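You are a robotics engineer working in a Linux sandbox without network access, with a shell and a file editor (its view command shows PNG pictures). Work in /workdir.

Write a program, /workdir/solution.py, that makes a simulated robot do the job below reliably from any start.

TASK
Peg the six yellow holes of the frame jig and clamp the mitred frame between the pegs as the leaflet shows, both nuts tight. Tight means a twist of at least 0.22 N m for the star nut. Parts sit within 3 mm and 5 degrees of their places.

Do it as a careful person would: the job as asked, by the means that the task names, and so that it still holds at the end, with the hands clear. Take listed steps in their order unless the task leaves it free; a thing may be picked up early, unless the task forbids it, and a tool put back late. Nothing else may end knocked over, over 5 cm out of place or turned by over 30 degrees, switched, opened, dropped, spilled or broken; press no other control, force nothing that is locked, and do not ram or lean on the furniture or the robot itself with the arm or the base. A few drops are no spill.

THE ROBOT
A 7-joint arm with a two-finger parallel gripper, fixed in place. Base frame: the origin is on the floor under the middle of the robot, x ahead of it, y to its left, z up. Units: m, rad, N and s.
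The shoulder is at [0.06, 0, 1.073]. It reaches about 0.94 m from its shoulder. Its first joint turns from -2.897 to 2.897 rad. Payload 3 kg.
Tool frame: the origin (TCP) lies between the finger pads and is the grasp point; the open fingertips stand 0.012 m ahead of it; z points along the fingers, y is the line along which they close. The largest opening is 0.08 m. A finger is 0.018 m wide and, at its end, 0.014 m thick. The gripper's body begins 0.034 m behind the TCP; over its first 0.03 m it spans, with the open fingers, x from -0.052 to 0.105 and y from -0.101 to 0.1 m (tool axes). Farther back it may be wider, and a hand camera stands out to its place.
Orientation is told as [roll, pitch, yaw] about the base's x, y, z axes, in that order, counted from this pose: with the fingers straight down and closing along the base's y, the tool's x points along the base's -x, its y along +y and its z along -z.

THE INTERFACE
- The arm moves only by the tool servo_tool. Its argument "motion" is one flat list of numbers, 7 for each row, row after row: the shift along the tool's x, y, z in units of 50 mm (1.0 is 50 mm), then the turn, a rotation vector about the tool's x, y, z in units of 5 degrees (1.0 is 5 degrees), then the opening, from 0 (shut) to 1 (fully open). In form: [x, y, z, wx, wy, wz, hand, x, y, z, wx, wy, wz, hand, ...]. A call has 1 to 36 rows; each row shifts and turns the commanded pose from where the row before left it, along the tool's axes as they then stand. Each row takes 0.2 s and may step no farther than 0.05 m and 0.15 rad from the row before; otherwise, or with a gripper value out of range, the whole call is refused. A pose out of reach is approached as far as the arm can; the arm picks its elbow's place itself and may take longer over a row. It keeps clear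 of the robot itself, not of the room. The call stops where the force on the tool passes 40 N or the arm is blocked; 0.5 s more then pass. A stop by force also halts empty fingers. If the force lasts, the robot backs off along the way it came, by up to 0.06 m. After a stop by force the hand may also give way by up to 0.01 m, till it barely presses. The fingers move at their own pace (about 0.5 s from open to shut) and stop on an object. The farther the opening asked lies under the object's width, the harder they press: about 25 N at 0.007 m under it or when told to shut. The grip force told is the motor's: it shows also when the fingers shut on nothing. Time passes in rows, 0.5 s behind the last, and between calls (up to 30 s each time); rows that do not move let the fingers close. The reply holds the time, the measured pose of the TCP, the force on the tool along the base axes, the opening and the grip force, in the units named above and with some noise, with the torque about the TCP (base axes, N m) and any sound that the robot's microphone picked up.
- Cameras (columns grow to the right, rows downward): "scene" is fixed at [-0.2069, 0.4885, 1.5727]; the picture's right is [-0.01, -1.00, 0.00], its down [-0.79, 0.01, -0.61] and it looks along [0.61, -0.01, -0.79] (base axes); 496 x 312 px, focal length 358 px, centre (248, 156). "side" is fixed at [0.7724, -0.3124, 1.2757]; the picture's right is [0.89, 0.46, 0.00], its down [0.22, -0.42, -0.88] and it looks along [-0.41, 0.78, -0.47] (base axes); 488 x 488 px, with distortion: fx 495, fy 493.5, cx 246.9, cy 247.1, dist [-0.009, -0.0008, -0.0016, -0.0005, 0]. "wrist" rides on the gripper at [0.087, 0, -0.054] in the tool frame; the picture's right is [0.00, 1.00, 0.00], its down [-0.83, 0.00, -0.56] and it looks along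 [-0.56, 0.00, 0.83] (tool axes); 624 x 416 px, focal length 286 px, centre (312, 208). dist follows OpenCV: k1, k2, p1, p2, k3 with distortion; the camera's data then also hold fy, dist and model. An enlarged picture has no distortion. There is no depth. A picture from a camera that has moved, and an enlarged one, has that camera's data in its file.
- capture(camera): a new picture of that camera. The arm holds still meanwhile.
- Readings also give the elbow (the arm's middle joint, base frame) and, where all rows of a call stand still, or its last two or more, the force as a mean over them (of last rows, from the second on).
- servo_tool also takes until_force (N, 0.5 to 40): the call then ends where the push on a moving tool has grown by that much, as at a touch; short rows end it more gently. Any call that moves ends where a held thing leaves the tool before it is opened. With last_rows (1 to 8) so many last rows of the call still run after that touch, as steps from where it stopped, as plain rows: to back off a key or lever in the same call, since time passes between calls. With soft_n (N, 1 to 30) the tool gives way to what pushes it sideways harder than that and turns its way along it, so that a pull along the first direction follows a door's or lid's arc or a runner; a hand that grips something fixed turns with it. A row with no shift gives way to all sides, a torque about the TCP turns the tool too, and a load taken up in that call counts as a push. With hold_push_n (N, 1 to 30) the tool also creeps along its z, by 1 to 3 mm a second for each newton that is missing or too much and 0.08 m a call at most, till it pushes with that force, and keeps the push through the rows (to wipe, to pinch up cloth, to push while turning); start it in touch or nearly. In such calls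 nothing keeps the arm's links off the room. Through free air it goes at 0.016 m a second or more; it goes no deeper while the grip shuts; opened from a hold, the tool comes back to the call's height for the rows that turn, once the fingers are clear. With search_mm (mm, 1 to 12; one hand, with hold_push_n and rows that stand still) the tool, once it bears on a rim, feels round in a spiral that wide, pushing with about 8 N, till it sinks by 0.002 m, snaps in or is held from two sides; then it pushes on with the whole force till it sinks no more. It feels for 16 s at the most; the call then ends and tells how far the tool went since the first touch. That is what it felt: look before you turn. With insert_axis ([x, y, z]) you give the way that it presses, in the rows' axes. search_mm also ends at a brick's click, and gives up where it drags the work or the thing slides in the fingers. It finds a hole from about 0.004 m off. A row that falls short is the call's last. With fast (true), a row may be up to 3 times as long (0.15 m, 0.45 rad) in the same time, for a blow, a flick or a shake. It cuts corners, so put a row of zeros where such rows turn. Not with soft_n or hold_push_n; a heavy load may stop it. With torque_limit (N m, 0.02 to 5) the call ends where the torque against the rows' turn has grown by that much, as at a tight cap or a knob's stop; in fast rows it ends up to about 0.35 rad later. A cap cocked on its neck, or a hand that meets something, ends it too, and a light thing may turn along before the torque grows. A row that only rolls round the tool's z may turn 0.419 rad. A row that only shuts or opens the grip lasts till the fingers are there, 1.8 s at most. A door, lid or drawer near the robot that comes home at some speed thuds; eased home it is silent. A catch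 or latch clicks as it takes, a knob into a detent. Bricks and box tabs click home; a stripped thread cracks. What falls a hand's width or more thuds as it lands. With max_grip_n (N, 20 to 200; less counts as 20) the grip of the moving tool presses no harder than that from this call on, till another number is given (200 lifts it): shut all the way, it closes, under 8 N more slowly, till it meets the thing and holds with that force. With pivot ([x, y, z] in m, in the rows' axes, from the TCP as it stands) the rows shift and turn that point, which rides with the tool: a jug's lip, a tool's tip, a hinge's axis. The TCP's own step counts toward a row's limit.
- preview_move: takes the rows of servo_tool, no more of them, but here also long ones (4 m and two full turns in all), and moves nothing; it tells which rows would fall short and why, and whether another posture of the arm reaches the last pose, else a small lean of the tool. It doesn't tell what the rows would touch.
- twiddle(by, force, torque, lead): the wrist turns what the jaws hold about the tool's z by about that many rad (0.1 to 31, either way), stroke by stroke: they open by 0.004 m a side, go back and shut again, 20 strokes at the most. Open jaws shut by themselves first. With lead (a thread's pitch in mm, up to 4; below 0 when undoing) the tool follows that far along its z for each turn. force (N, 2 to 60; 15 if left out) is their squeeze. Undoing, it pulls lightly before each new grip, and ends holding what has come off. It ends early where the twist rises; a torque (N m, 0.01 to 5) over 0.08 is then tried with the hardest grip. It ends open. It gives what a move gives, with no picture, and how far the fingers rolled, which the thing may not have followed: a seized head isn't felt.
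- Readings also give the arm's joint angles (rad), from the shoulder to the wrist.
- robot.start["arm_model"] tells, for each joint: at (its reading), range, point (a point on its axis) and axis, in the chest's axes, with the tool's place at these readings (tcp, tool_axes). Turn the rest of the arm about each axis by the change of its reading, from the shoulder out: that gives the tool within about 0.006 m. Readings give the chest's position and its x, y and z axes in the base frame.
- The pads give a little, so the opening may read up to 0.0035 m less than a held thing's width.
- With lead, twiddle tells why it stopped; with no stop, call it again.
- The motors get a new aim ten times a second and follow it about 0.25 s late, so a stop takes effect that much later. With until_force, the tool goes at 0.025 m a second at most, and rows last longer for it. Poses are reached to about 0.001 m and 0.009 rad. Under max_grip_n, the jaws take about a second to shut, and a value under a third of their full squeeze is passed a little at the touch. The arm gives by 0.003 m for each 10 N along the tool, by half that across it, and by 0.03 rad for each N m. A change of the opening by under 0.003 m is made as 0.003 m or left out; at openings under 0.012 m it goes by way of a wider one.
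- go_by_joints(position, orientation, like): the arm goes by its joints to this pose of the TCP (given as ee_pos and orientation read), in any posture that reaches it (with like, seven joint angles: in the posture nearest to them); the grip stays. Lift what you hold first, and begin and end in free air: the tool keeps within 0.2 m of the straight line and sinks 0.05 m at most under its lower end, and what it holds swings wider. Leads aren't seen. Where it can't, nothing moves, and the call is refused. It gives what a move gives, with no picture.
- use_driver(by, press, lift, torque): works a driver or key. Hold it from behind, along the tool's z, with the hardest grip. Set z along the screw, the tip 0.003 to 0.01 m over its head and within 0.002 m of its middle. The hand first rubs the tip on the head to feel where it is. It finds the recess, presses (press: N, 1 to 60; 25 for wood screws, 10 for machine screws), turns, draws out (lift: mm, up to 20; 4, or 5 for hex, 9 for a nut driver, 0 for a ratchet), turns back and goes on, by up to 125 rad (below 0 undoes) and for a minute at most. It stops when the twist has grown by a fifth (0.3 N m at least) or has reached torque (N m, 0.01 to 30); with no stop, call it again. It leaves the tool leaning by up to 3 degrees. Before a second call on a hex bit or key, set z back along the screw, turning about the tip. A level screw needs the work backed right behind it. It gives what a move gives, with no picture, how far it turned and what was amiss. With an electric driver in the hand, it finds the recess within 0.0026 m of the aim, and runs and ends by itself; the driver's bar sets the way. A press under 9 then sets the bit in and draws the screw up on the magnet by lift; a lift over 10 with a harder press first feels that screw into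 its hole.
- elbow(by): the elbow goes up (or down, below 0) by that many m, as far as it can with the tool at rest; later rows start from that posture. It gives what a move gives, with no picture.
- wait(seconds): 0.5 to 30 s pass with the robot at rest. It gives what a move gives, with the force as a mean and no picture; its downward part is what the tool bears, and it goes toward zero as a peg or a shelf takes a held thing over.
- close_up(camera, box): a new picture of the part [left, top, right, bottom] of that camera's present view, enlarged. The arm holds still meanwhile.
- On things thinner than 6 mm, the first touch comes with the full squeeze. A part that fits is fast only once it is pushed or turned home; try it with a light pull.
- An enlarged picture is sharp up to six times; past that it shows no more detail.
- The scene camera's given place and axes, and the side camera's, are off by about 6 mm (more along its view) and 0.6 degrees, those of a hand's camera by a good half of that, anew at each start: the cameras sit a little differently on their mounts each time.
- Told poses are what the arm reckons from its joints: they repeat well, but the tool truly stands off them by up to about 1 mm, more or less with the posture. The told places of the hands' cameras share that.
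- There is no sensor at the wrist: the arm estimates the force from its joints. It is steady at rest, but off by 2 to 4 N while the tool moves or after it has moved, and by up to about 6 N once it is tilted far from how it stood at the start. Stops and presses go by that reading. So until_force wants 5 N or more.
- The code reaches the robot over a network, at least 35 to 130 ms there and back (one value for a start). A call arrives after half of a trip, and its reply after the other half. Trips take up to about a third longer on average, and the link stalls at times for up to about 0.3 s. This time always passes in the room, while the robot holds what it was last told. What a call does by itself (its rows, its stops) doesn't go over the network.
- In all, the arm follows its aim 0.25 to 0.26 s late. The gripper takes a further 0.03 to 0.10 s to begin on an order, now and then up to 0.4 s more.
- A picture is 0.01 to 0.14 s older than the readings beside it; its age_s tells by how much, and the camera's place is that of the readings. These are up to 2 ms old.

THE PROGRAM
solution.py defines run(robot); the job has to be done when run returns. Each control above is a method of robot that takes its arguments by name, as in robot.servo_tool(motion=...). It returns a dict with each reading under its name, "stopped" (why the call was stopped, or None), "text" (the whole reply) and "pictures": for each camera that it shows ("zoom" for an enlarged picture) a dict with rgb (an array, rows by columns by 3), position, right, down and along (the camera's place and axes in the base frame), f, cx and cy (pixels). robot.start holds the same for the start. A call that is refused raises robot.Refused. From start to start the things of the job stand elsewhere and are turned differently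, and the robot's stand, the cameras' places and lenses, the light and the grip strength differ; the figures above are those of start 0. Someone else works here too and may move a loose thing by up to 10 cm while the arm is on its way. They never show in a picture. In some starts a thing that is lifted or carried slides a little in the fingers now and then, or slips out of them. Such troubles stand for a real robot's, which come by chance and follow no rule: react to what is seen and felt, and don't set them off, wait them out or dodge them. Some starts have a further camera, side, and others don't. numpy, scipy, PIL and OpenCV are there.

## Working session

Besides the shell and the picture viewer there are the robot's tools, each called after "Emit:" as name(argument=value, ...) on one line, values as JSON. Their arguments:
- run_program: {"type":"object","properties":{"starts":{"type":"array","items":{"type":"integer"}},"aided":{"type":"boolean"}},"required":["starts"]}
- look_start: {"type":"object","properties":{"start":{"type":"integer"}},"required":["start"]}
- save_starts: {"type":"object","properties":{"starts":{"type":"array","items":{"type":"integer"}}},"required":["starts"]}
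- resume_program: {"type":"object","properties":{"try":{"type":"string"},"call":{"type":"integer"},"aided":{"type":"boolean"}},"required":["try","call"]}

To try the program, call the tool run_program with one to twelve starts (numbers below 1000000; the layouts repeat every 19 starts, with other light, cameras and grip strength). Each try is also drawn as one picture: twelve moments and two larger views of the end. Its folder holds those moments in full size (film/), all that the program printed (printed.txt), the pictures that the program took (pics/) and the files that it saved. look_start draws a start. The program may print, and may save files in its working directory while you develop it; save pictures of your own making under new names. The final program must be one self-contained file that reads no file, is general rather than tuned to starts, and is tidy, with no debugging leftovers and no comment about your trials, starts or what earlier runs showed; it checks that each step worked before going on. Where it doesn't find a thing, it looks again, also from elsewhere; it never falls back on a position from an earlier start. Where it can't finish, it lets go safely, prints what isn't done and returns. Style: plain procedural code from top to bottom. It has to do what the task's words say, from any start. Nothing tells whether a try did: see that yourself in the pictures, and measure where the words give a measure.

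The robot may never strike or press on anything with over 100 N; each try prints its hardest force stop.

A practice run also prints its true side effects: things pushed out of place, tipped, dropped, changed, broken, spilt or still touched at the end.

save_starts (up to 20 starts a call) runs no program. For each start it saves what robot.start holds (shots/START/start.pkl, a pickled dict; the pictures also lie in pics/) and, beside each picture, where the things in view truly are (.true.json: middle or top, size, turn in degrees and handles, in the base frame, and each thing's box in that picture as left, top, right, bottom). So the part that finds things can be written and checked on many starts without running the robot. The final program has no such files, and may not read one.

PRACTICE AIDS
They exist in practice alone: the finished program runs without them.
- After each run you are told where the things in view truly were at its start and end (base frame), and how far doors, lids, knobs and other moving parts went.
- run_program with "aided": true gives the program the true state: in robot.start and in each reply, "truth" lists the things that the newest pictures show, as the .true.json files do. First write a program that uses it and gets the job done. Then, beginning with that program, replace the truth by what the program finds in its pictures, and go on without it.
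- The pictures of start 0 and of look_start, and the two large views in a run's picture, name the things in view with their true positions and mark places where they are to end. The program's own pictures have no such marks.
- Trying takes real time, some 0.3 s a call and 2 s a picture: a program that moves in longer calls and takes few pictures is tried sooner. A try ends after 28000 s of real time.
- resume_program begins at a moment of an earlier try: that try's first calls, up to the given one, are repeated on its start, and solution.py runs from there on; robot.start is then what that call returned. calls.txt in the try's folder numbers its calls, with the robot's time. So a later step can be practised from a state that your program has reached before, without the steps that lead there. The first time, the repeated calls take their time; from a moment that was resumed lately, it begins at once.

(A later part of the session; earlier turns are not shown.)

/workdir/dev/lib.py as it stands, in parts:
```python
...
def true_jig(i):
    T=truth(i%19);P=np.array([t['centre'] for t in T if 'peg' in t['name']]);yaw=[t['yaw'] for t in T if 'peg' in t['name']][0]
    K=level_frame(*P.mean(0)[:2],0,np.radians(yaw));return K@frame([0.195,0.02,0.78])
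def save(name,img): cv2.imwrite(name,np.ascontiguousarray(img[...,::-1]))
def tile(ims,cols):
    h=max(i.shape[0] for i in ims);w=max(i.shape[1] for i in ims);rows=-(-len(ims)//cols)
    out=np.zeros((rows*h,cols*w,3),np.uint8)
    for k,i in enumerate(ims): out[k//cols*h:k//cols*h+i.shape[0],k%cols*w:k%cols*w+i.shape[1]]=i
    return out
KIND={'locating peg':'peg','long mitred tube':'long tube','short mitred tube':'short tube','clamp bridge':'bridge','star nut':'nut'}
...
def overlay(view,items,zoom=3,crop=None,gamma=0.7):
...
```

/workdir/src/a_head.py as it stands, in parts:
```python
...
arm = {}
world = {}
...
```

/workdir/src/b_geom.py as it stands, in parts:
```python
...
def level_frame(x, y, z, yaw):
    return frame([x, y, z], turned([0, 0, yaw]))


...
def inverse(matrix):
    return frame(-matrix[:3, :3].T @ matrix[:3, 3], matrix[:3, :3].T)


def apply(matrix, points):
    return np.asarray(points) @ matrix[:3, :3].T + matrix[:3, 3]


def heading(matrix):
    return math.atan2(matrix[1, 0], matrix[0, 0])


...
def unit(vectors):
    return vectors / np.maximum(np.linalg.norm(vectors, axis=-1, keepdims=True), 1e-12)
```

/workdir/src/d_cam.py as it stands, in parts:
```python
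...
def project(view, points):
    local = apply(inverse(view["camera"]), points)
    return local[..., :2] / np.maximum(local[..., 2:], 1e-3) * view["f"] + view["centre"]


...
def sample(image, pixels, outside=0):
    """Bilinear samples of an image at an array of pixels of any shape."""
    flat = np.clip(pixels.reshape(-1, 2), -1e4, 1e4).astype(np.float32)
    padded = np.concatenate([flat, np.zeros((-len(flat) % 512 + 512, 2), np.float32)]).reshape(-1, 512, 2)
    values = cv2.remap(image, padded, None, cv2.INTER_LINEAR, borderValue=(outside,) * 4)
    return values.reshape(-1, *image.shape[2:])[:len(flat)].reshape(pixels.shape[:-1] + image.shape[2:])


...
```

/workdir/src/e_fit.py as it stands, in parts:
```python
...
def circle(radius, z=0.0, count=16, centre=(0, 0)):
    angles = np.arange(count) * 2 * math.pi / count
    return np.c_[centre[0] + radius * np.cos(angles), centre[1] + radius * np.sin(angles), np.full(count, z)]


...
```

View /workdir/runs/010_start0/film.png

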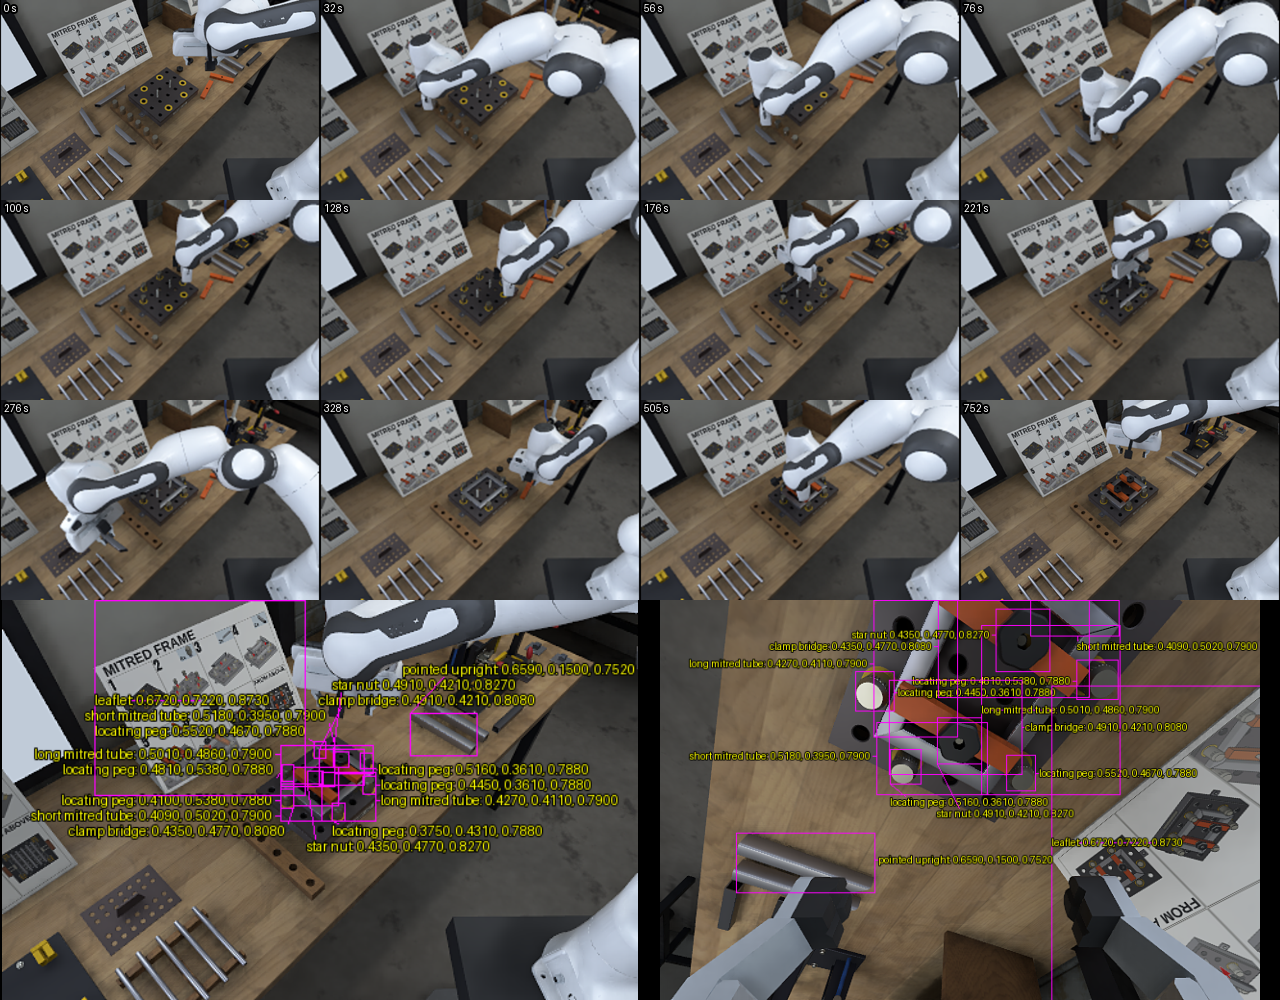

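```bash
cd /workdir && cat > lg.sh <<'E'
#!/bin/bash
# lg.sh run from to
awk -v a=$2 -v b=$3 '{n=substr($1,2)+0; if(n>=a&&n<=b)print}' runs/$1*/log.txt | sed -e "s/{'until_force': 8}/U8/; s/the force on the tool changed by as much as was asked[^']*/touch/; s/  */ /g; s/, /,/g" | cut -c1-${4:-210}
E
chmod +x lg.sh; ./lg.sh 010 16 31; echo; ./lg.sh 010 97 103 300; echo; ./lg.sh 010 183 199; echo; ./lg.sh 010 278 285 330;./lg.sh 010 293 300 330
```

```text
[16 t21] SURVEY [463.1 449.1 780.1 0. 0. -45. ] mount [ 0.4 2.3 2. -0.2 0.2 0.2] missing [] 7.4s
[16 t21] NEXT peg real 33
[16 t21] PICK peg [-194.9 100.1 -7.9 0. 0. 0. ] grip [ 0. 0. 13. 0. 0. 135.] 0.041
[17 t21] servo 9 [0.3955,0.6587,0.8348] [-0.002,-0.002,1.569] F [0.6,-0.8,-1.2] T [-0.14,0.25,0.01] o 0.0409 {"joints allow a turn about the tool's z of": [2.793,-3.491]} 
[18 t32] CONFIRM peg True [ 0.2 -0. 0.3 -0. -0. 0. ] 0.63 [0.98 0.76]
[19 t32] servo 1 [0.3959,0.6574,0.8255] [-0.002,-0.003,1.571] F [0.9,0.4,-0.7] T [-0.24,0.31,-0.07] o 0.0409 {"joints allow a turn about the tool's z of": [2.793,-3.491]} 
[20 t32] servo 8 U8 [0.3962,0.6576,0.7857] [-0.002,-0.002,1.571] F [-0.3,-0.9,1.2] T [-0.03,0.15,0.02] o 0.0409 {"joints allow a turn about the tool's z of": [2.793,-3.491]} 
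[21 t35] servo 1 [0.3963,0.6577,0.7855] [-0.002,-0.002,1.571] F [-0.7,-0.9,0.9] T [-0.11,0.11,0.04] o 0.0248 {"joints allow a turn about the tool's z of": [2.793,-3.491]} 
[22 t36] servo 4 [0.3965,0.6573,0.8356] [0.0,0.0,1.571] F [-0.7,-0.2,-1.9] T [-0.14,0.14,0.05] o 0.0248 {"joints allow a turn about the tool's z of": [2.793,-3.491]} 
[23 t37] servo 5 [0.4804,0.5378,0.851] [-0.002,0.0,1.571] F [0.3,1.0,-2.3] T [-0.19,0.06,-0.07] o 0.0248 {"joints allow a turn about the tool's z of": [3.142,-3.491]} 
[24 t39] HOLD peg [ 1.3 -1.2 0.2 0.8 0.8 -0. ] fits 1 0.88 0.88 jig [ 0.1 -0.1 -0.1 0.1 -0.1 -0.1] part [-49.3 73.9 58.2 0.9 0.8 0.1] 0.1s
[25 t39] servo 1 [0.4805,0.5397,0.8369] [-0.002,0.021,1.57] F [0.4,-0.1,-2.0] T [-0.06,0.24,0.02] o 0.0248 {"joints allow a turn about the tool's z of": [3.142,-3.491]} 
[26 t40] servo 8 U8 [0.4811,0.5387,0.8167] [-0.002,0.023,1.571] F [-0.1,-0.8,-1.6] T [-0.11,0.14,-0.02] o 0.0248 {'stopped': "stopped in row 7: touch's line,as far along as the tool got","joints allow a turn ab
[27 t42] servo 3 {'hold_push_n': 8,'search_mm': 4,'insert_axis': [-0.02299797222030218,0.0019994696903392565,0.9997335121894793]} [0.4807,0.5383,0.8017] [-0.004,0.016,1.571] F [0.9,0.3,0.5] T [-0.21,0.12,-0.07]
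[28 t45] servo 1 U8 [0.4807,0.5383,0.8017] [-0.004,0.014,1.571] F [0.0,-0.9,3.9] T [-0.2,0.16,-0.05] o 0.0248 {"joints allow a turn about the tool's z of": [3.142,-3.491]} 
[29 t46] servo 1 [0.4806,0.5383,0.8018] [-0.004,0.014,1.571] F [0.9,0.8,0.1] T [-0.24,0.13,-0.05] o 0.0309 {"joints allow a turn about the tool's z of": [3.142,-3.491]} 
[30 t47] servo 4 [0.4806,0.5377,0.85] [-0.004,0.014,1.571] F [0.4,-0.5,0.0] T [-0.07,0.09,0.0] o 0.0309 {"joints allow a turn about the tool's z of": [3.142,-3.491]} 
[31 t48] CHECK peg 0 ([0.1,0.1,0.4,-0.0,-0.0,0.0],0.74)
[31 t48] NEXT peg real 64
[31 t48] PICK peg [-194.9 4. -7.7 0. 0. -0. ] grip [ 0. 0. 13. 0. 0. 135.] 0.041

[97 t128] HOLD peg [ 0.8 -0.3 0.6 1. 0.8 0. ] fits 1 0.92 0.92 jig [ 0.5 0.1 -0. -0. 0.1 -0. ] part [ 50.5 -74.6 58.7 0.8 0.9 0.4] 0.1s
[98 t128] servo 1 [0.4458,0.3619,0.835] [0.004,0.019,1.578] F [0.4,-0.7,-0.7] T [-0.08,0.11,0.06] o 0.0248 {"joints allow a turn about the tool's z of": [3.491,-3.491]} 
[99 t129] servo 8 U8 [0.4456,0.361,0.8148] [0.005,0.021,1.576] F [-1.0,-2.5,-0.5] T [-0.33,0.13,-0.08] o 0.0248 {'stopped': "stopped in row 7: touch's line,as far along as the tool got","joints allow a turn about the tool's z of": [3.665,-3.491],'stopped in row 7': "the force on the tool changed by 
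[100 t131] servo 3 {'hold_push_n': 8,'search_mm': 4,'insert_axis': [-0.020998456534033812,-0.004998876711802562,0.9997670108854404]} [0.4458,0.3595,0.8008] [0.004,0.002,1.58] F [0.6,-3.4,6.4] T [-0.25,0.18,0.06] o 0.0248 {"joints allow a turn about the tool's z of": [3.665,-3.491],'the tool went sin
[101 t150] servo 1 U8 [0.4457,0.36,0.8007] [-0.002,0.014,1.572] F [-2.3,-4.7,9.6] T [0.06,0.22,0.07] o 0.0248 {"joints allow a turn about the tool's z of": [3.665,-3.491]} 
[102 t150] servo 1 [0.4457,0.3599,0.8007] [-0.002,0.012,1.572] F [0.3,-0.9,-1.2] T [0.06,0.13,0.07] o 0.0309 {"joints allow a turn about the tool's z of": [3.665,-3.491]} 
[103 t153] servo 4 [0.4448,0.3594,0.8457] [0.005,0.017,1.571] F [1.4,0.6,-0.9] T [-0.17,0.25,0.03] o 0.0309 {"joints allow a turn about the tool's z of": [3.491,-3.491]} 

[183 t252] HOLD short tube [-0.1 -0. -0.3 0. 0.1 -0.2] fits 50 0.74 0.75 jig [ 0.2 -0.4 -0.3 -0.1 0.1 -0.1] part [-77.4 0.4 60.4 0.2 0.2 -90. ] 0.5s
[184 t252] servo 1 [0.392,0.4879,0.8416] [-0.003,-0.196,0.796] F [0.8,-0.5,-1.5] T [-0.09,0.13,0.03] o 0.0197 {"joints allow a turn about the tool's z of": [2.618,-4.538]} 
[185 t253] servo 5 U8 [0.3925,0.4878,0.8204] [-0.003,-0.19,0.796] F [1.0,-0.8,2.5] T [-0.21,0.18,0.18] o 0.0197 {"joints allow a turn about the tool's z of": [2.618,-4.538]} 
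[186 t255] servo 2 [0.3893,0.4847,0.8202] [-0.003,-0.192,0.794] F [4.0,0.6,2.0] T [-0.02,0.41,0.15] o 0.0197 {"joints allow a turn about the tool's z of": [2.618,-4.538]} 
[187 t256] servo 5 U8 [0.3901,0.4857,0.8125] [-0.002,-0.131,0.791] F [2.4,0.4,0.6] T [-0.2,0.2,0.16] o 0.0197 {'stopped': "stopped in row 5: touch's line,as far along as the tool got","joints allow a turn about
[188 t258] HOLD short tube [ -0.6 -0.4 -2.9 0.2 -12.4 0.2] fits 32 0.32 0.87 jig [ 0.6 -0.2 0. 0. -0. -0.1] part [-78.4 -0.9 19.1 -8.4 -8.7 -89.8] 0.3s
[189 t258] servo 4 [0.3902,0.4858,0.8619] [-0.002,-0.12,0.798] F [1.2,-0.8,-2.6] T [-0.11,0.29,-0.04] o 0.0197 {"joints allow a turn about the tool's z of": [2.618,-4.538]} 
[190 t259] servo 1 [0.3902,0.4855,0.8695] [-0.002,-0.119,0.798] F [2.4,0.2,-2.3] T [0.06,0.16,-0.13] o 0.0197 {"joints allow a turn about the tool's z of": [2.618,-4.538]} 
[191 t260] servo 2 [0.3899,0.4844,0.8698] [0.001,-0.312,0.798] F [2.6,-0.5,-2.1] T [-0.03,0.31,0.22] o 0.0197 {"joints allow a turn about the tool's z of": [2.618,-4.712]} 
[192 t261] servo 2 [0.39,0.484,0.8482] [0.002,-0.314,0.796] F [1.9,0.1,-1.7] T [0.03,0.25,-0.01] o 0.0197 {"joints allow a turn about the tool's z of": [2.618,-4.712]} 
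[193 t262] HOLD short tube [-0.3 0.2 0.1 0.2 0. -0.1] fits 1 0.96 0.96 jig [ 0.4 -0.1 -0.5 -0.1 0.1 -0.1] part [-77.3 -0.2 59.9 -0.1 -0.4 -89.9] 0.0s
[194 t262] servo 1 [0.3899,0.4857,0.839] [0.007,-0.407,0.794] F [2.5,-0.8,-1.0] T [-0.06,0.33,0.14] o 0.0197 {"joints allow a turn about the tool's z of": [2.793,-4.887]} 
[195 t263] servo 5 U8 [0.3907,0.4852,0.8175] [0.009,-0.403,0.792] F [2.9,-1.5,3.8] T [-0.18,0.44,0.23] o 0.0197 {"joints allow a turn about the tool's z of": [2.793,-4.887]} 
[196 t265] servo 2 [0.3877,0.4828,0.8171] [0.009,-0.403,0.792] F [1.7,0.7,3.6] T [-0.24,0.23,0.15] o 0.0197 {"joints allow a turn about the tool's z of": [2.793,-4.887]} 
[197 t266] servo 5 U8 [0.3879,0.4832,0.8136] [0.004,-0.359,0.794] F [3.3,1.1,-1.1] T [-0.27,0.4,0.02] o 0.0197 {'stopped': "stopped in row 4: touch's line,as far along as the tool got","joints allow a turn abou
[198 t267] HOLD short tube [ -0.4 0.3 -4.7 0.9 -12. -0.4] fits 40 0.26 0.91 jig [ 0.2 -0.2 0.4 0.1 -0. 0.1] part [-77.5 -0.8 21.1 -7.1 -8.4 -90.3] 0.4s
[199 t267] servo 4 [0.3878,0.482,0.8635] [0.004,-0.347,0.794] F [1.7,-0.6,-2.0] T [-0.06,0.3,0.12] o 0.0197 {"joints allow a turn about the tool's z of": [2.618,-4.712]} 
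[199 t269] TROUBLE the short tube sits badly in the fingers
[199 t269] PUT short tube [-336.5 -84.3 -30.3 -0. 0. 96. ]

[278 t378] HOLD nut [-0.4 1.4 -1. 0.1 0.2 -0. ] fits 1 0.96 0.96 jig [ 0.3 -0.5 0. -0.1 0.1 -0.1] part [-41.2 0.3 95.6 -0.1 0.1 30.1] 0.0s
[279 t378] servo 1 [0.4349,0.4753,0.8689] [0.0,0.003,1.833] F [0.3,-0.9,-2.0] T [-0.18,0.2,-0.06] o 0.0332 {"joints allow a turn about the tool's z of": [3.665,-3.316]} 
[280 t379] servo 6 U8 [0.4352,0.4762,0.8403] [-0.002,0.0,1.832] F [2.9,2.4,0.0] T [0.06,0.06,-0.06] o 0.033 {'stopped': "stopped in row 6: touch's line,as far along as the tool got","joints allow a turn about the tool's z of": [3.665,-3.316],'stopped in row 6': "the force on the tool changed by as much as was asked; the commande
[281 t381] twidd 0 {'by': 31,'lead': 1.25,'torque': 0.4} [0.4347,0.4778,0.8364] [0.005,-0.002,-1.494] F [1.3,-0.1,-0.3] T [-0.07,0.35,0.0] o 0.051 {'fingers rolled': 19.024,'strokes': 7} 
[282 t446] twidd 0 {'by': 31,'lead': 1.25,'torque': 0.4} [0.4347,0.4779,0.8344] [-0.003,0.007,-1.325] F [1.4,0.3,-0.6] T [-0.04,0.22,0.13] o 0.051 {'fingers rolled': 15.533,'strokes': 6} 
[283 t506] twidd 0 {'by': 31,'lead': 1.25,'torque': 0.4} [0.4349,0.4772,0.8354] [-0.002,-0.007,2.78] F [-0.2,0.3,-1.7] T [-0.1,0.06,-0.02] o 0.0512 {'stopped': 'the twist at the wrist rose to the torque asked for','fingers rolled': 7.575,'strokes': 8} 
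[284 t575] servo 4 [0.4347,0.4775,0.8858] [-0.002,-0.005,2.78] F [0.1,-0.8,-1.8] T [-0.05,0.15,0.05] o 0.0512 {"joints allow a turn about the tool's z of": [4.538,-2.443]} 
[285 t576] CHECK nut 0 ([0.4,0.4,0.1,-0.0,-0.0,11.8],0.92)
[285 t576] NEXT nut real 758
[285 t576] PICK nut [180.7 60. -29. 0. -0. 41.3] grip [ 0. 0. 5. 0. 0. 180.] 0.047
[293 t586] HOLD nut [-0.9 -0.3 -1.1 0. 0.5 0. ] fits 1 0.96 0.96 jig [ 0.5 0.1 -0.1 0. 0. -0. ] part [38.7 -0.7 97.3 -0. 0.8 30.2] 0.0s
[294 t586] servo 1 [0.4928,0.4206,0.8685] [0.002,0.006,2.883] F [0.1,0.2,-0.9] T [-0.09,0.18,0.06] o 0.033 {"joints allow a turn about the tool's z of": [4.712,-2.094]} 
[295 t587] servo 6 U8 [0.4924,0.4206,0.8404] [0.0,0.012,2.875] F [-0.5,-0.6,0.9] T [-0.05,0.17,0.04] o 0.033 {'stopped': "stopped in row 6: touch's line,as far along as the tool got","joints allow a turn about the tool's z of": [4.712,-2.094],'stopped in row 6': "the force on the tool changed by as much as was asked; the command
[296 t589] twidd 0 {'by': 31,'lead': 1.25,'torque': 0.4} [0.4923,0.4206,0.8361] [0.007,-0.004,-1.498] F [-0.4,-0.2,-0.1] T [-0.04,-0.13,0.02] o 0.0512 {'fingers rolled': 20.071,'strokes': 7} 
[297 t655] twidd 0 {'by': 31,'lead': 1.25,'torque': 0.4} [0.4914,0.4208,0.8342] [-0.009,-0.004,-1.506] F [0.3,0.5,-0.5] T [-0.03,0.22,0.03] o 0.051 {'fingers rolled': 15.708,'strokes': 6} 
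[298 t716] twidd 0 {'by': 31,'lead': 1.25,'torque': 0.4} [0.4916,0.4207,0.8338] [0.002,0.005,-0.246] F [1.2,-0.7,-0.3] T [-0.08,0.24,-0.06] o 0.0512 {'stopped': 'the twist at the wrist rose to the torque asked for','fingers rolled': 2.356,'strokes': 4} 
[299 t749] servo 4 [0.4914,0.4208,0.8837] [0.002,0.005,-0.246] F [0.5,1.1,-1.3] T [-0.06,0.16,0.04] o 0.0512 {"joints allow a turn about the tool's z of": [1.571,-5.236]} 
[300 t750] CHECK nut 1 ([-0.3,0.1,0.2,-0.0,0.0,15.5],0.91)
```

```bash
cd /workdir && cat >> dev/lib.py <<'E'
def records(run,name='views'):
    out=[]
    with open(glob.glob(f'/workdir/runs/{run}*/{name}.pkl')[0],'rb') as f:
        while True:
            try: out.append(pickle.load(f))
            except EOFError: return out
def enter(r):
    arm.clear();world.clear();arm.update(r['arm']);world.update(r['world'])
    if 'view' in r:
        v=dict(r['view']);v['rgb']=cv2.imdecode(v['rgb'],1);return v
def v6(m): return np.r_[m[:3,3]*1000,np.degrees(Rotation.from_matrix(m[:3,:3]).as_rotvec())].round(1)
def truth_rel(r,J,word=''):
    return [(t['name'][:5],*(apply(inverse(J),t['centre'])*1000).round(1).tolist(),round(t['yaw']-math.degrees(heading(J))),t['tilt']) for t in r['truth'] or [] if word in t['name'] and t['name'] in KIND]
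def held_frame(v): return v['tool']@inverse(arm['held']['grip'])
E
cat > dev/u1.py <<'E'
exec(open('dev/lib.py').read())
R={r['n']:r for r in records('010')};J=true_jig(0)
for n in (123,145,155,164,167,183,188,193,198,228,236): print(n,truth_rel(R[n],J,'tube'))
ims=[]
for n in (24,116,145,183,188,228):
    v=enter(R[n]);items=[(p['kind'],p['frame']) for p in world['parts'] if p['frame'] is not None and 'tube' in p['kind'] and p['seat'] is not None]
    if arm['held']: items.append((arm['held']['kind'],held_frame(v)))
    ims.append(overlay(v,items,1))
save('v.png',tile(ims,2))
E
python dev/u1.py
```

```text
123 [('long ', 0.9, 52.8, 10.0, 180, 0), ('long ', -322.3, 121.4, -30.0, 81, 0), ('short', -260.1, -28.5, -30.0, 91, 0), ('short', -337.1, -84.3, -30.0, 96, 0)]
145 [('long ', 0.9, 52.8, 10.0, 180, 0), ('long ', 0.2, -52.5, 10.0, 0, 0), ('short', -260.1, -28.5, -30.0, 91, 0), ('short', -337.1, -84.3, -30.0, 96, 0)]
155 [('long ', 0.9, 52.8, 10.0, 180, 0), ('long ', 0.2, -52.5, 10.0, 0, 0), ('short', 77.9, -1.6, 61.0, 90, 0), ('short', -337.1, -84.3, -30.0, 96, 0)]
164 [('long ', 0.9, 52.8, 10.0, 180, 0), ('long ', 0.2, -52.5, 10.0, 0, 0), ('short', 77.2, -0.9, 13.0, 90, 3), ('short', -337.1, -84.3, -30.0, 96, 0)]
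167 [('long ', 0.9, 52.8, 10.0, 180, 0), ('long ', 0.2, -52.5, 10.0, 0, 0), ('short', 76.5, -0.2, 10.0, 90, 0), ('short', -337.1, -84.3, -30.0, 96, 0)]
183 [('long ', 0.9, 52.8, 10.0, 180, 0), ('long ', 0.2, -52.5, 10.0, 0, 0), ('short', 76.5, -0.2, 10.0, 90, 0), ('short', -76.9, -3.7, 63.0, -90, 1)]
188 [('long ', 0.9, 52.8, 10.0, 180, 0), ('long ', 0.9, -53.2, 10.0, 0, 0), ('short', 77.2, 0.5, 10.0, 90, 0), ('short', -77.6, -5.9, 22.0, -90, 12)]
193 [('long ', 0.9, 52.8, 10.0, 180, 0), ('long ', 0.9, -53.2, 10.0, 0, 0), ('short', 77.2, 0.5, 10.0, 90, 0), ('short', -76.2, -5.9, 61.0, -89, 1)]
198 [('long ', 0.9, 52.8, 10.0, 180, 0), ('long ', 0.9, -53.2, 10.0, 0, 0), ('short', 77.2, 0.5, 10.0, 90, 0), ('short', -76.9, -8.0, 25.0, -90, 8)]
228 [('long ', 0.9, 52.8, 10.0, 180, 0), ('long ', 0.9, -53.2, 10.0, 0, 0), ('short', 77.2, 0.5, 10.0, 90, 0), ('short', -76.9, 0.5, 63.0, -90, 4)]
236 [('long ', 0.9, 52.8, 10.0, 180, 0), ('long ', 1.6, -52.5, 10.0, 0, 0), ('short', 77.2, 0.5, 10.0, 90, 0), ('short', -75.5, -0.9, 10.0, -90, 0)]
```

View /workdir/v.png

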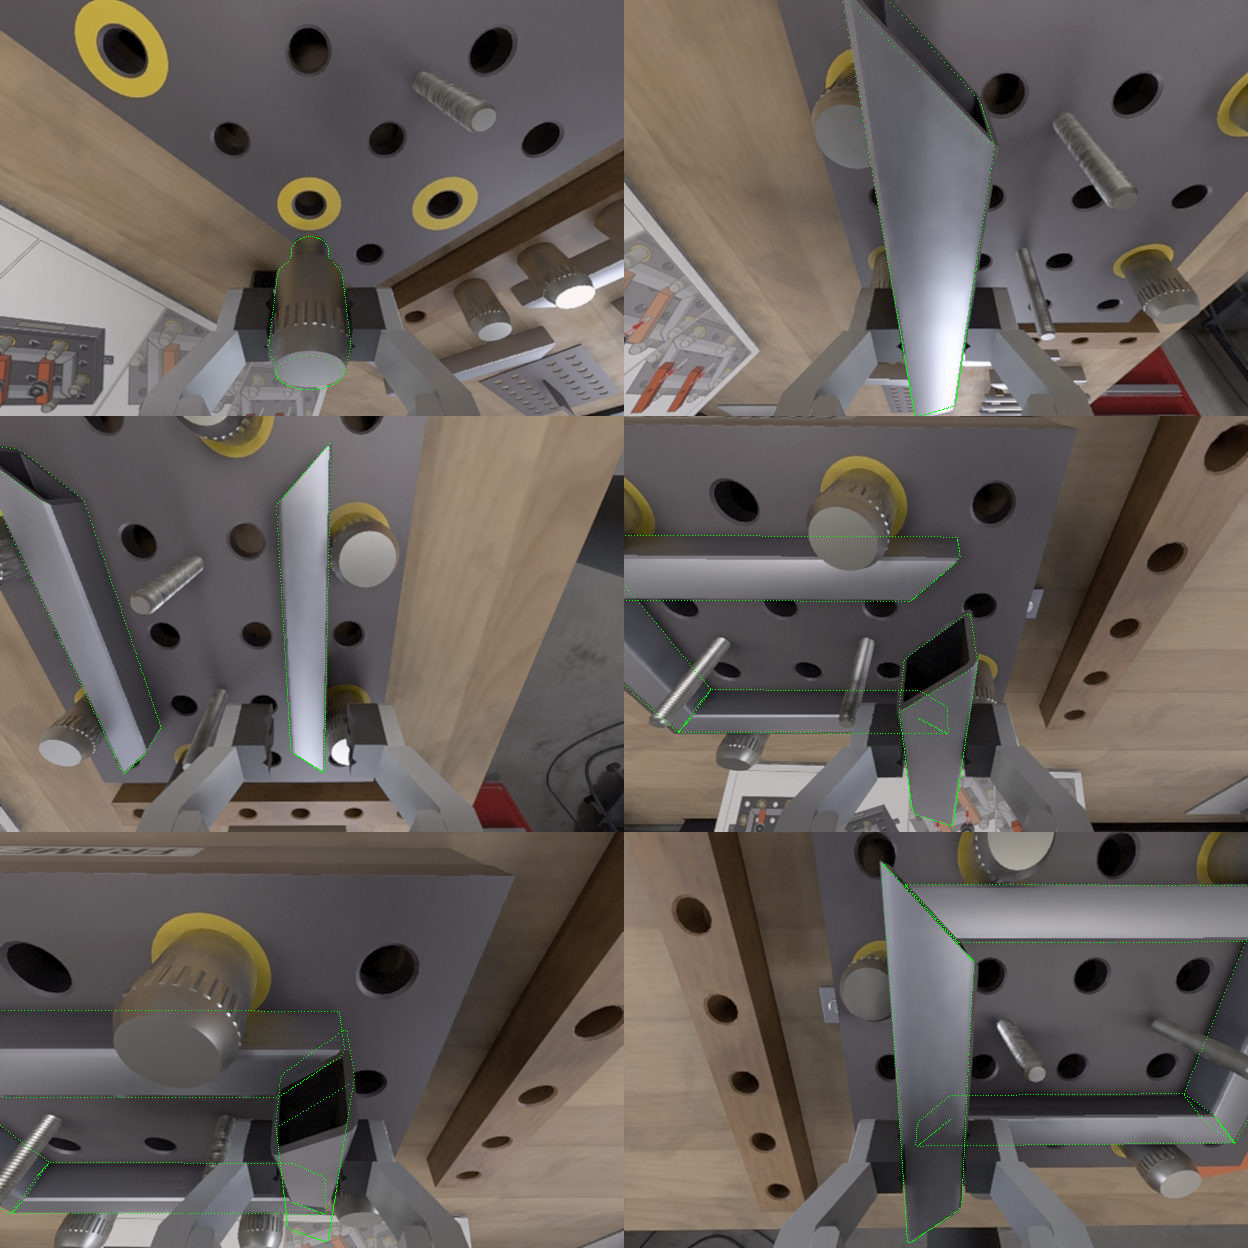

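```bash
cd /workdir && cat > dev/u2.py <<'E'
exec(open('dev/lib.py').read())
R={r['n']:r for r in records('010')};J=true_jig(0)
def tr_frame(r,word,near):
    t=min((t for t in r['truth'] if word in t['name']),key=lambda t:np.linalg.norm(np.array(t['centre'])-near));return level_frame(*t['centre'],np.radians(t['yaw']))
ims=[]
for n,c in ((179,(312,250,60)),(155,(312,250,60)),(24,(312,310,85))):
    v=enter(R[n]);m=held_frame(v);k=arm['held']['kind']
    print(n,[ (t['name'],t['centre'],t['tilt']) for t in R[n]['truth'] if np.linalg.norm(t['centre']-m[:3,3])<0.02],m[:3,3].round(4))
    z=round(600/2/c[2])
    ims.append(overlay(v,[(k,m)],z,c)[:600,:600])
v=enter(R[171]);ims.append(overlay(v,[],3,(312,120,100)))
save('v.png',tile(ims,2))
E
python dev/u2.py
```

```text
179 [('short mitred tube', [0.409, 0.504, 0.841], 0)] [0.409  0.5043 0.8404]
155 [('short mitred tube', [0.517, 0.393, 0.841], 0)] [0.5176 0.3945 0.8402]
24 [('locating peg', [0.48, 0.537, 0.838], 0)] [0.4804 0.5378 0.838 ]
```

View /workdir/v.png

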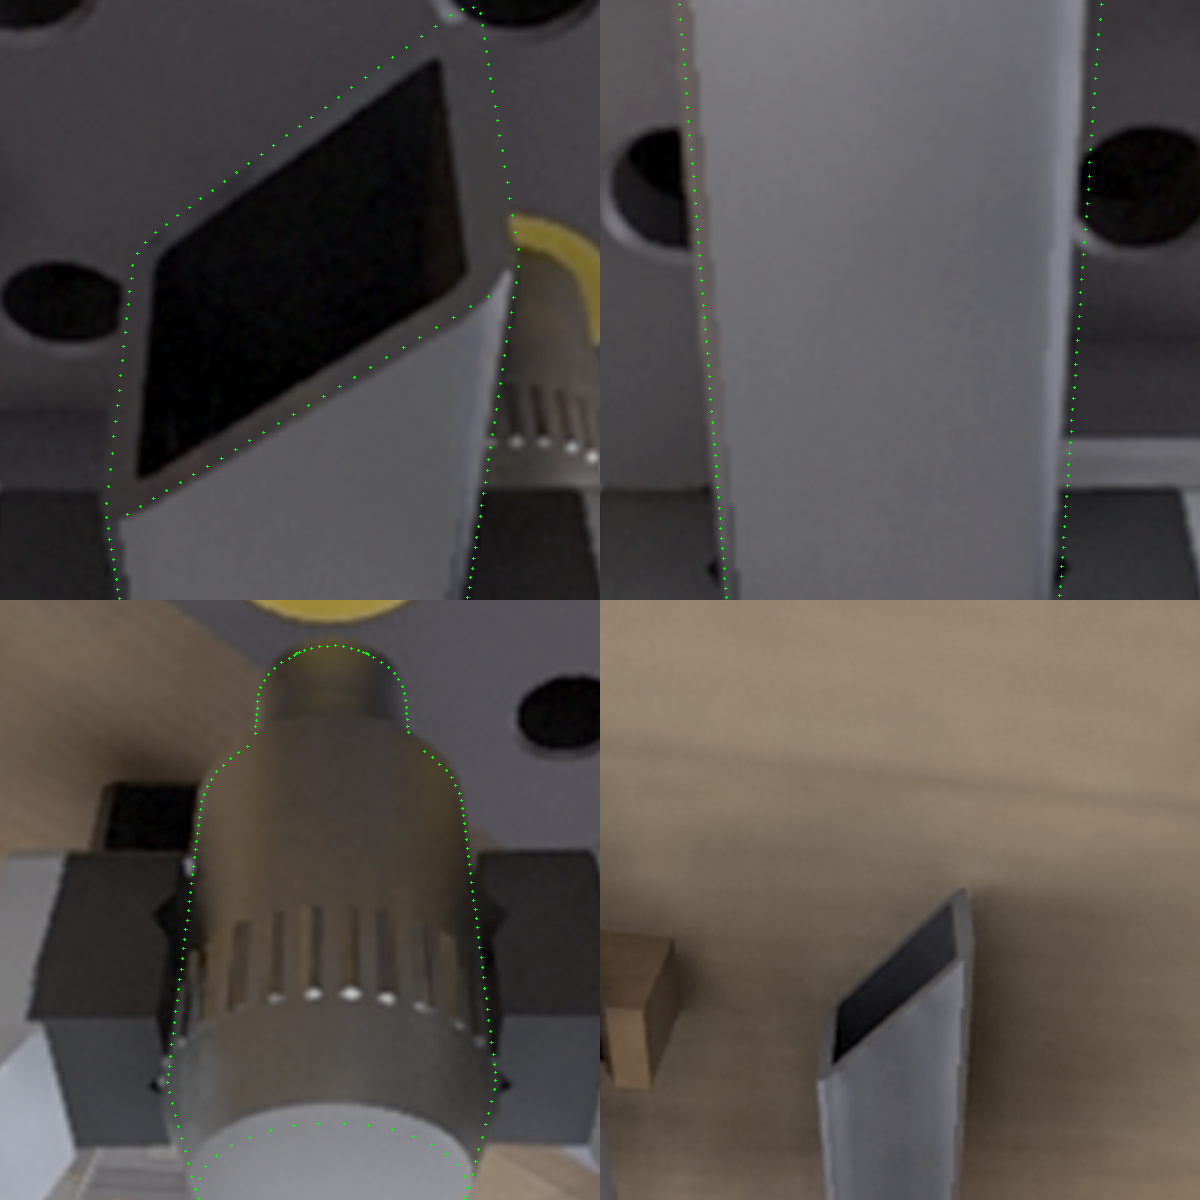

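```bash
cd /workdir && cat > dev/u3.py <<'E'
exec(open('dev/lib.py').read())
RR=records('010');J=true_jig(0)
def exact(r,v,word,near):
    t=min((t for t in r['truth'] if word in t['name']),key=lambda t:np.linalg.norm(np.array(t['centre'])-near));return level_frame(*t['centre'],np.radians(t['yaw']))
# radial profile of peg: rectified side view in the plane through the axis facing the camera
ims=[]
for r in RR:
    v=enter(r)
    if arm['held'] and arm['held']['kind']=='peg' and len(ims)<2 and r['n']>50:
        m=held_frame(v);t=exact(r,v,'peg',m[:3,3]);c=(m[:3,3]+t[:3,3])/2;print((m[:3,3]-t[:3,3])*1000)
        d=v['camera'][:3,3]-c;d[2]=0;d=unit(d);s=np.cross([0,0,1],d)
        U,W=np.meshgrid(np.arange(-0.016,0.016,0.0001),np.arange(-0.016,0.016,0.0001))
        im=sample((255*(v['rgb']/255)**0.6).astype(np.uint8),project(v,c+U[...,None]*s+W[...,None]*d+[0,0,0.026]))
        for rr in (9.5,10.5,12.5): 
            for a in np.arange(0,6.28,0.1): cv2.circle(im,(int(160+rr*10*np.cos(a)),int(160+rr*10*np.sin(a))),0,(0,255,0))
        ims.append(im)
for r in RR:
    v=enter(r)
    if r['n'] in (46,61):
        m=[p for p in world['parts'] if p['seat'] is not None];m=max(m,key=lambda p:p['seat'])['frame'];c=m[:3,3].copy();c[2]=0.788
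        d=v['camera'][:3,3]-c;d[2]=0;d=unit(d);s=np.cross([0,0,1],d)
        im=sample((255*(v['rgb']/255)**0.6).astype(np.uint8),project(v,c+U[...,None]*s+W[...,None]*d+[0,0,0.026]))
        for rr in (9.5,10.5,12.5): 
            for a in np.arange(0,6.28,0.1): cv2.circle(im,(int(160+rr*10*np.cos(a)),int(160+rr*10*np.sin(a))),0,(0,255,0))
        ims.append(im)
# tube end face rectified, and top rectified
for n,end in ((179,1),(171,1)):
    r=[r for r in RR if r['n']==n][0];v=enter(r)
    m=exact(r,v,'short',apply(v['tool'],[0,0,0.02]))
    end=np.sign(apply(inverse(m),v['camera'][:3,3])[0])
    P=np.dstack([end*(0.062-0.01-U),U,-W])
    im=sample((255*(v['rgb']/255)**0.5).astype(np.uint8),project(v,apply(m,P)))
    for rr in (8,10): 
        for a in range(-rr*10,rr*10,8):
            for q in ((a,rr*10),(a,-rr*10),(rr*10,a),(-rr*10,a)): cv2.circle(im,(160+q[0],160+q[1]),0,(0,255,0))
    ims.append(im)
for n in (155,134):
    r=[r for r in RR if r['n']==n][0];v=enter(r)
    m=exact(r,v,'tube',apply(v['tool'],[0,0,0.0]));L=0.062 if n==155 else 0.087
    end=np.sign(apply(inverse(m),v['camera'][:3,3])[0])
    P=np.dstack([end*(L-0.012-W),U,0*U+0.01])
    im=sample((255*(v['rgb']/255)**0.5).astype(np.uint8),project(v,apply(m,P)))
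    for a in range(-100,101,8):
        for q in ((100,a),(-100,a),(a,a-20)): cv2.circle(im,(160+q[0],160+q[1]),0,(0,255,0))
    ims.append(im)
save('v.png',tile(ims,4))
E
python dev/u3.py
```

```text
[-0.12604665  0.37404682  0.400052  ]
[ 0.0260985  -0.17409896  0.400052  ]
```

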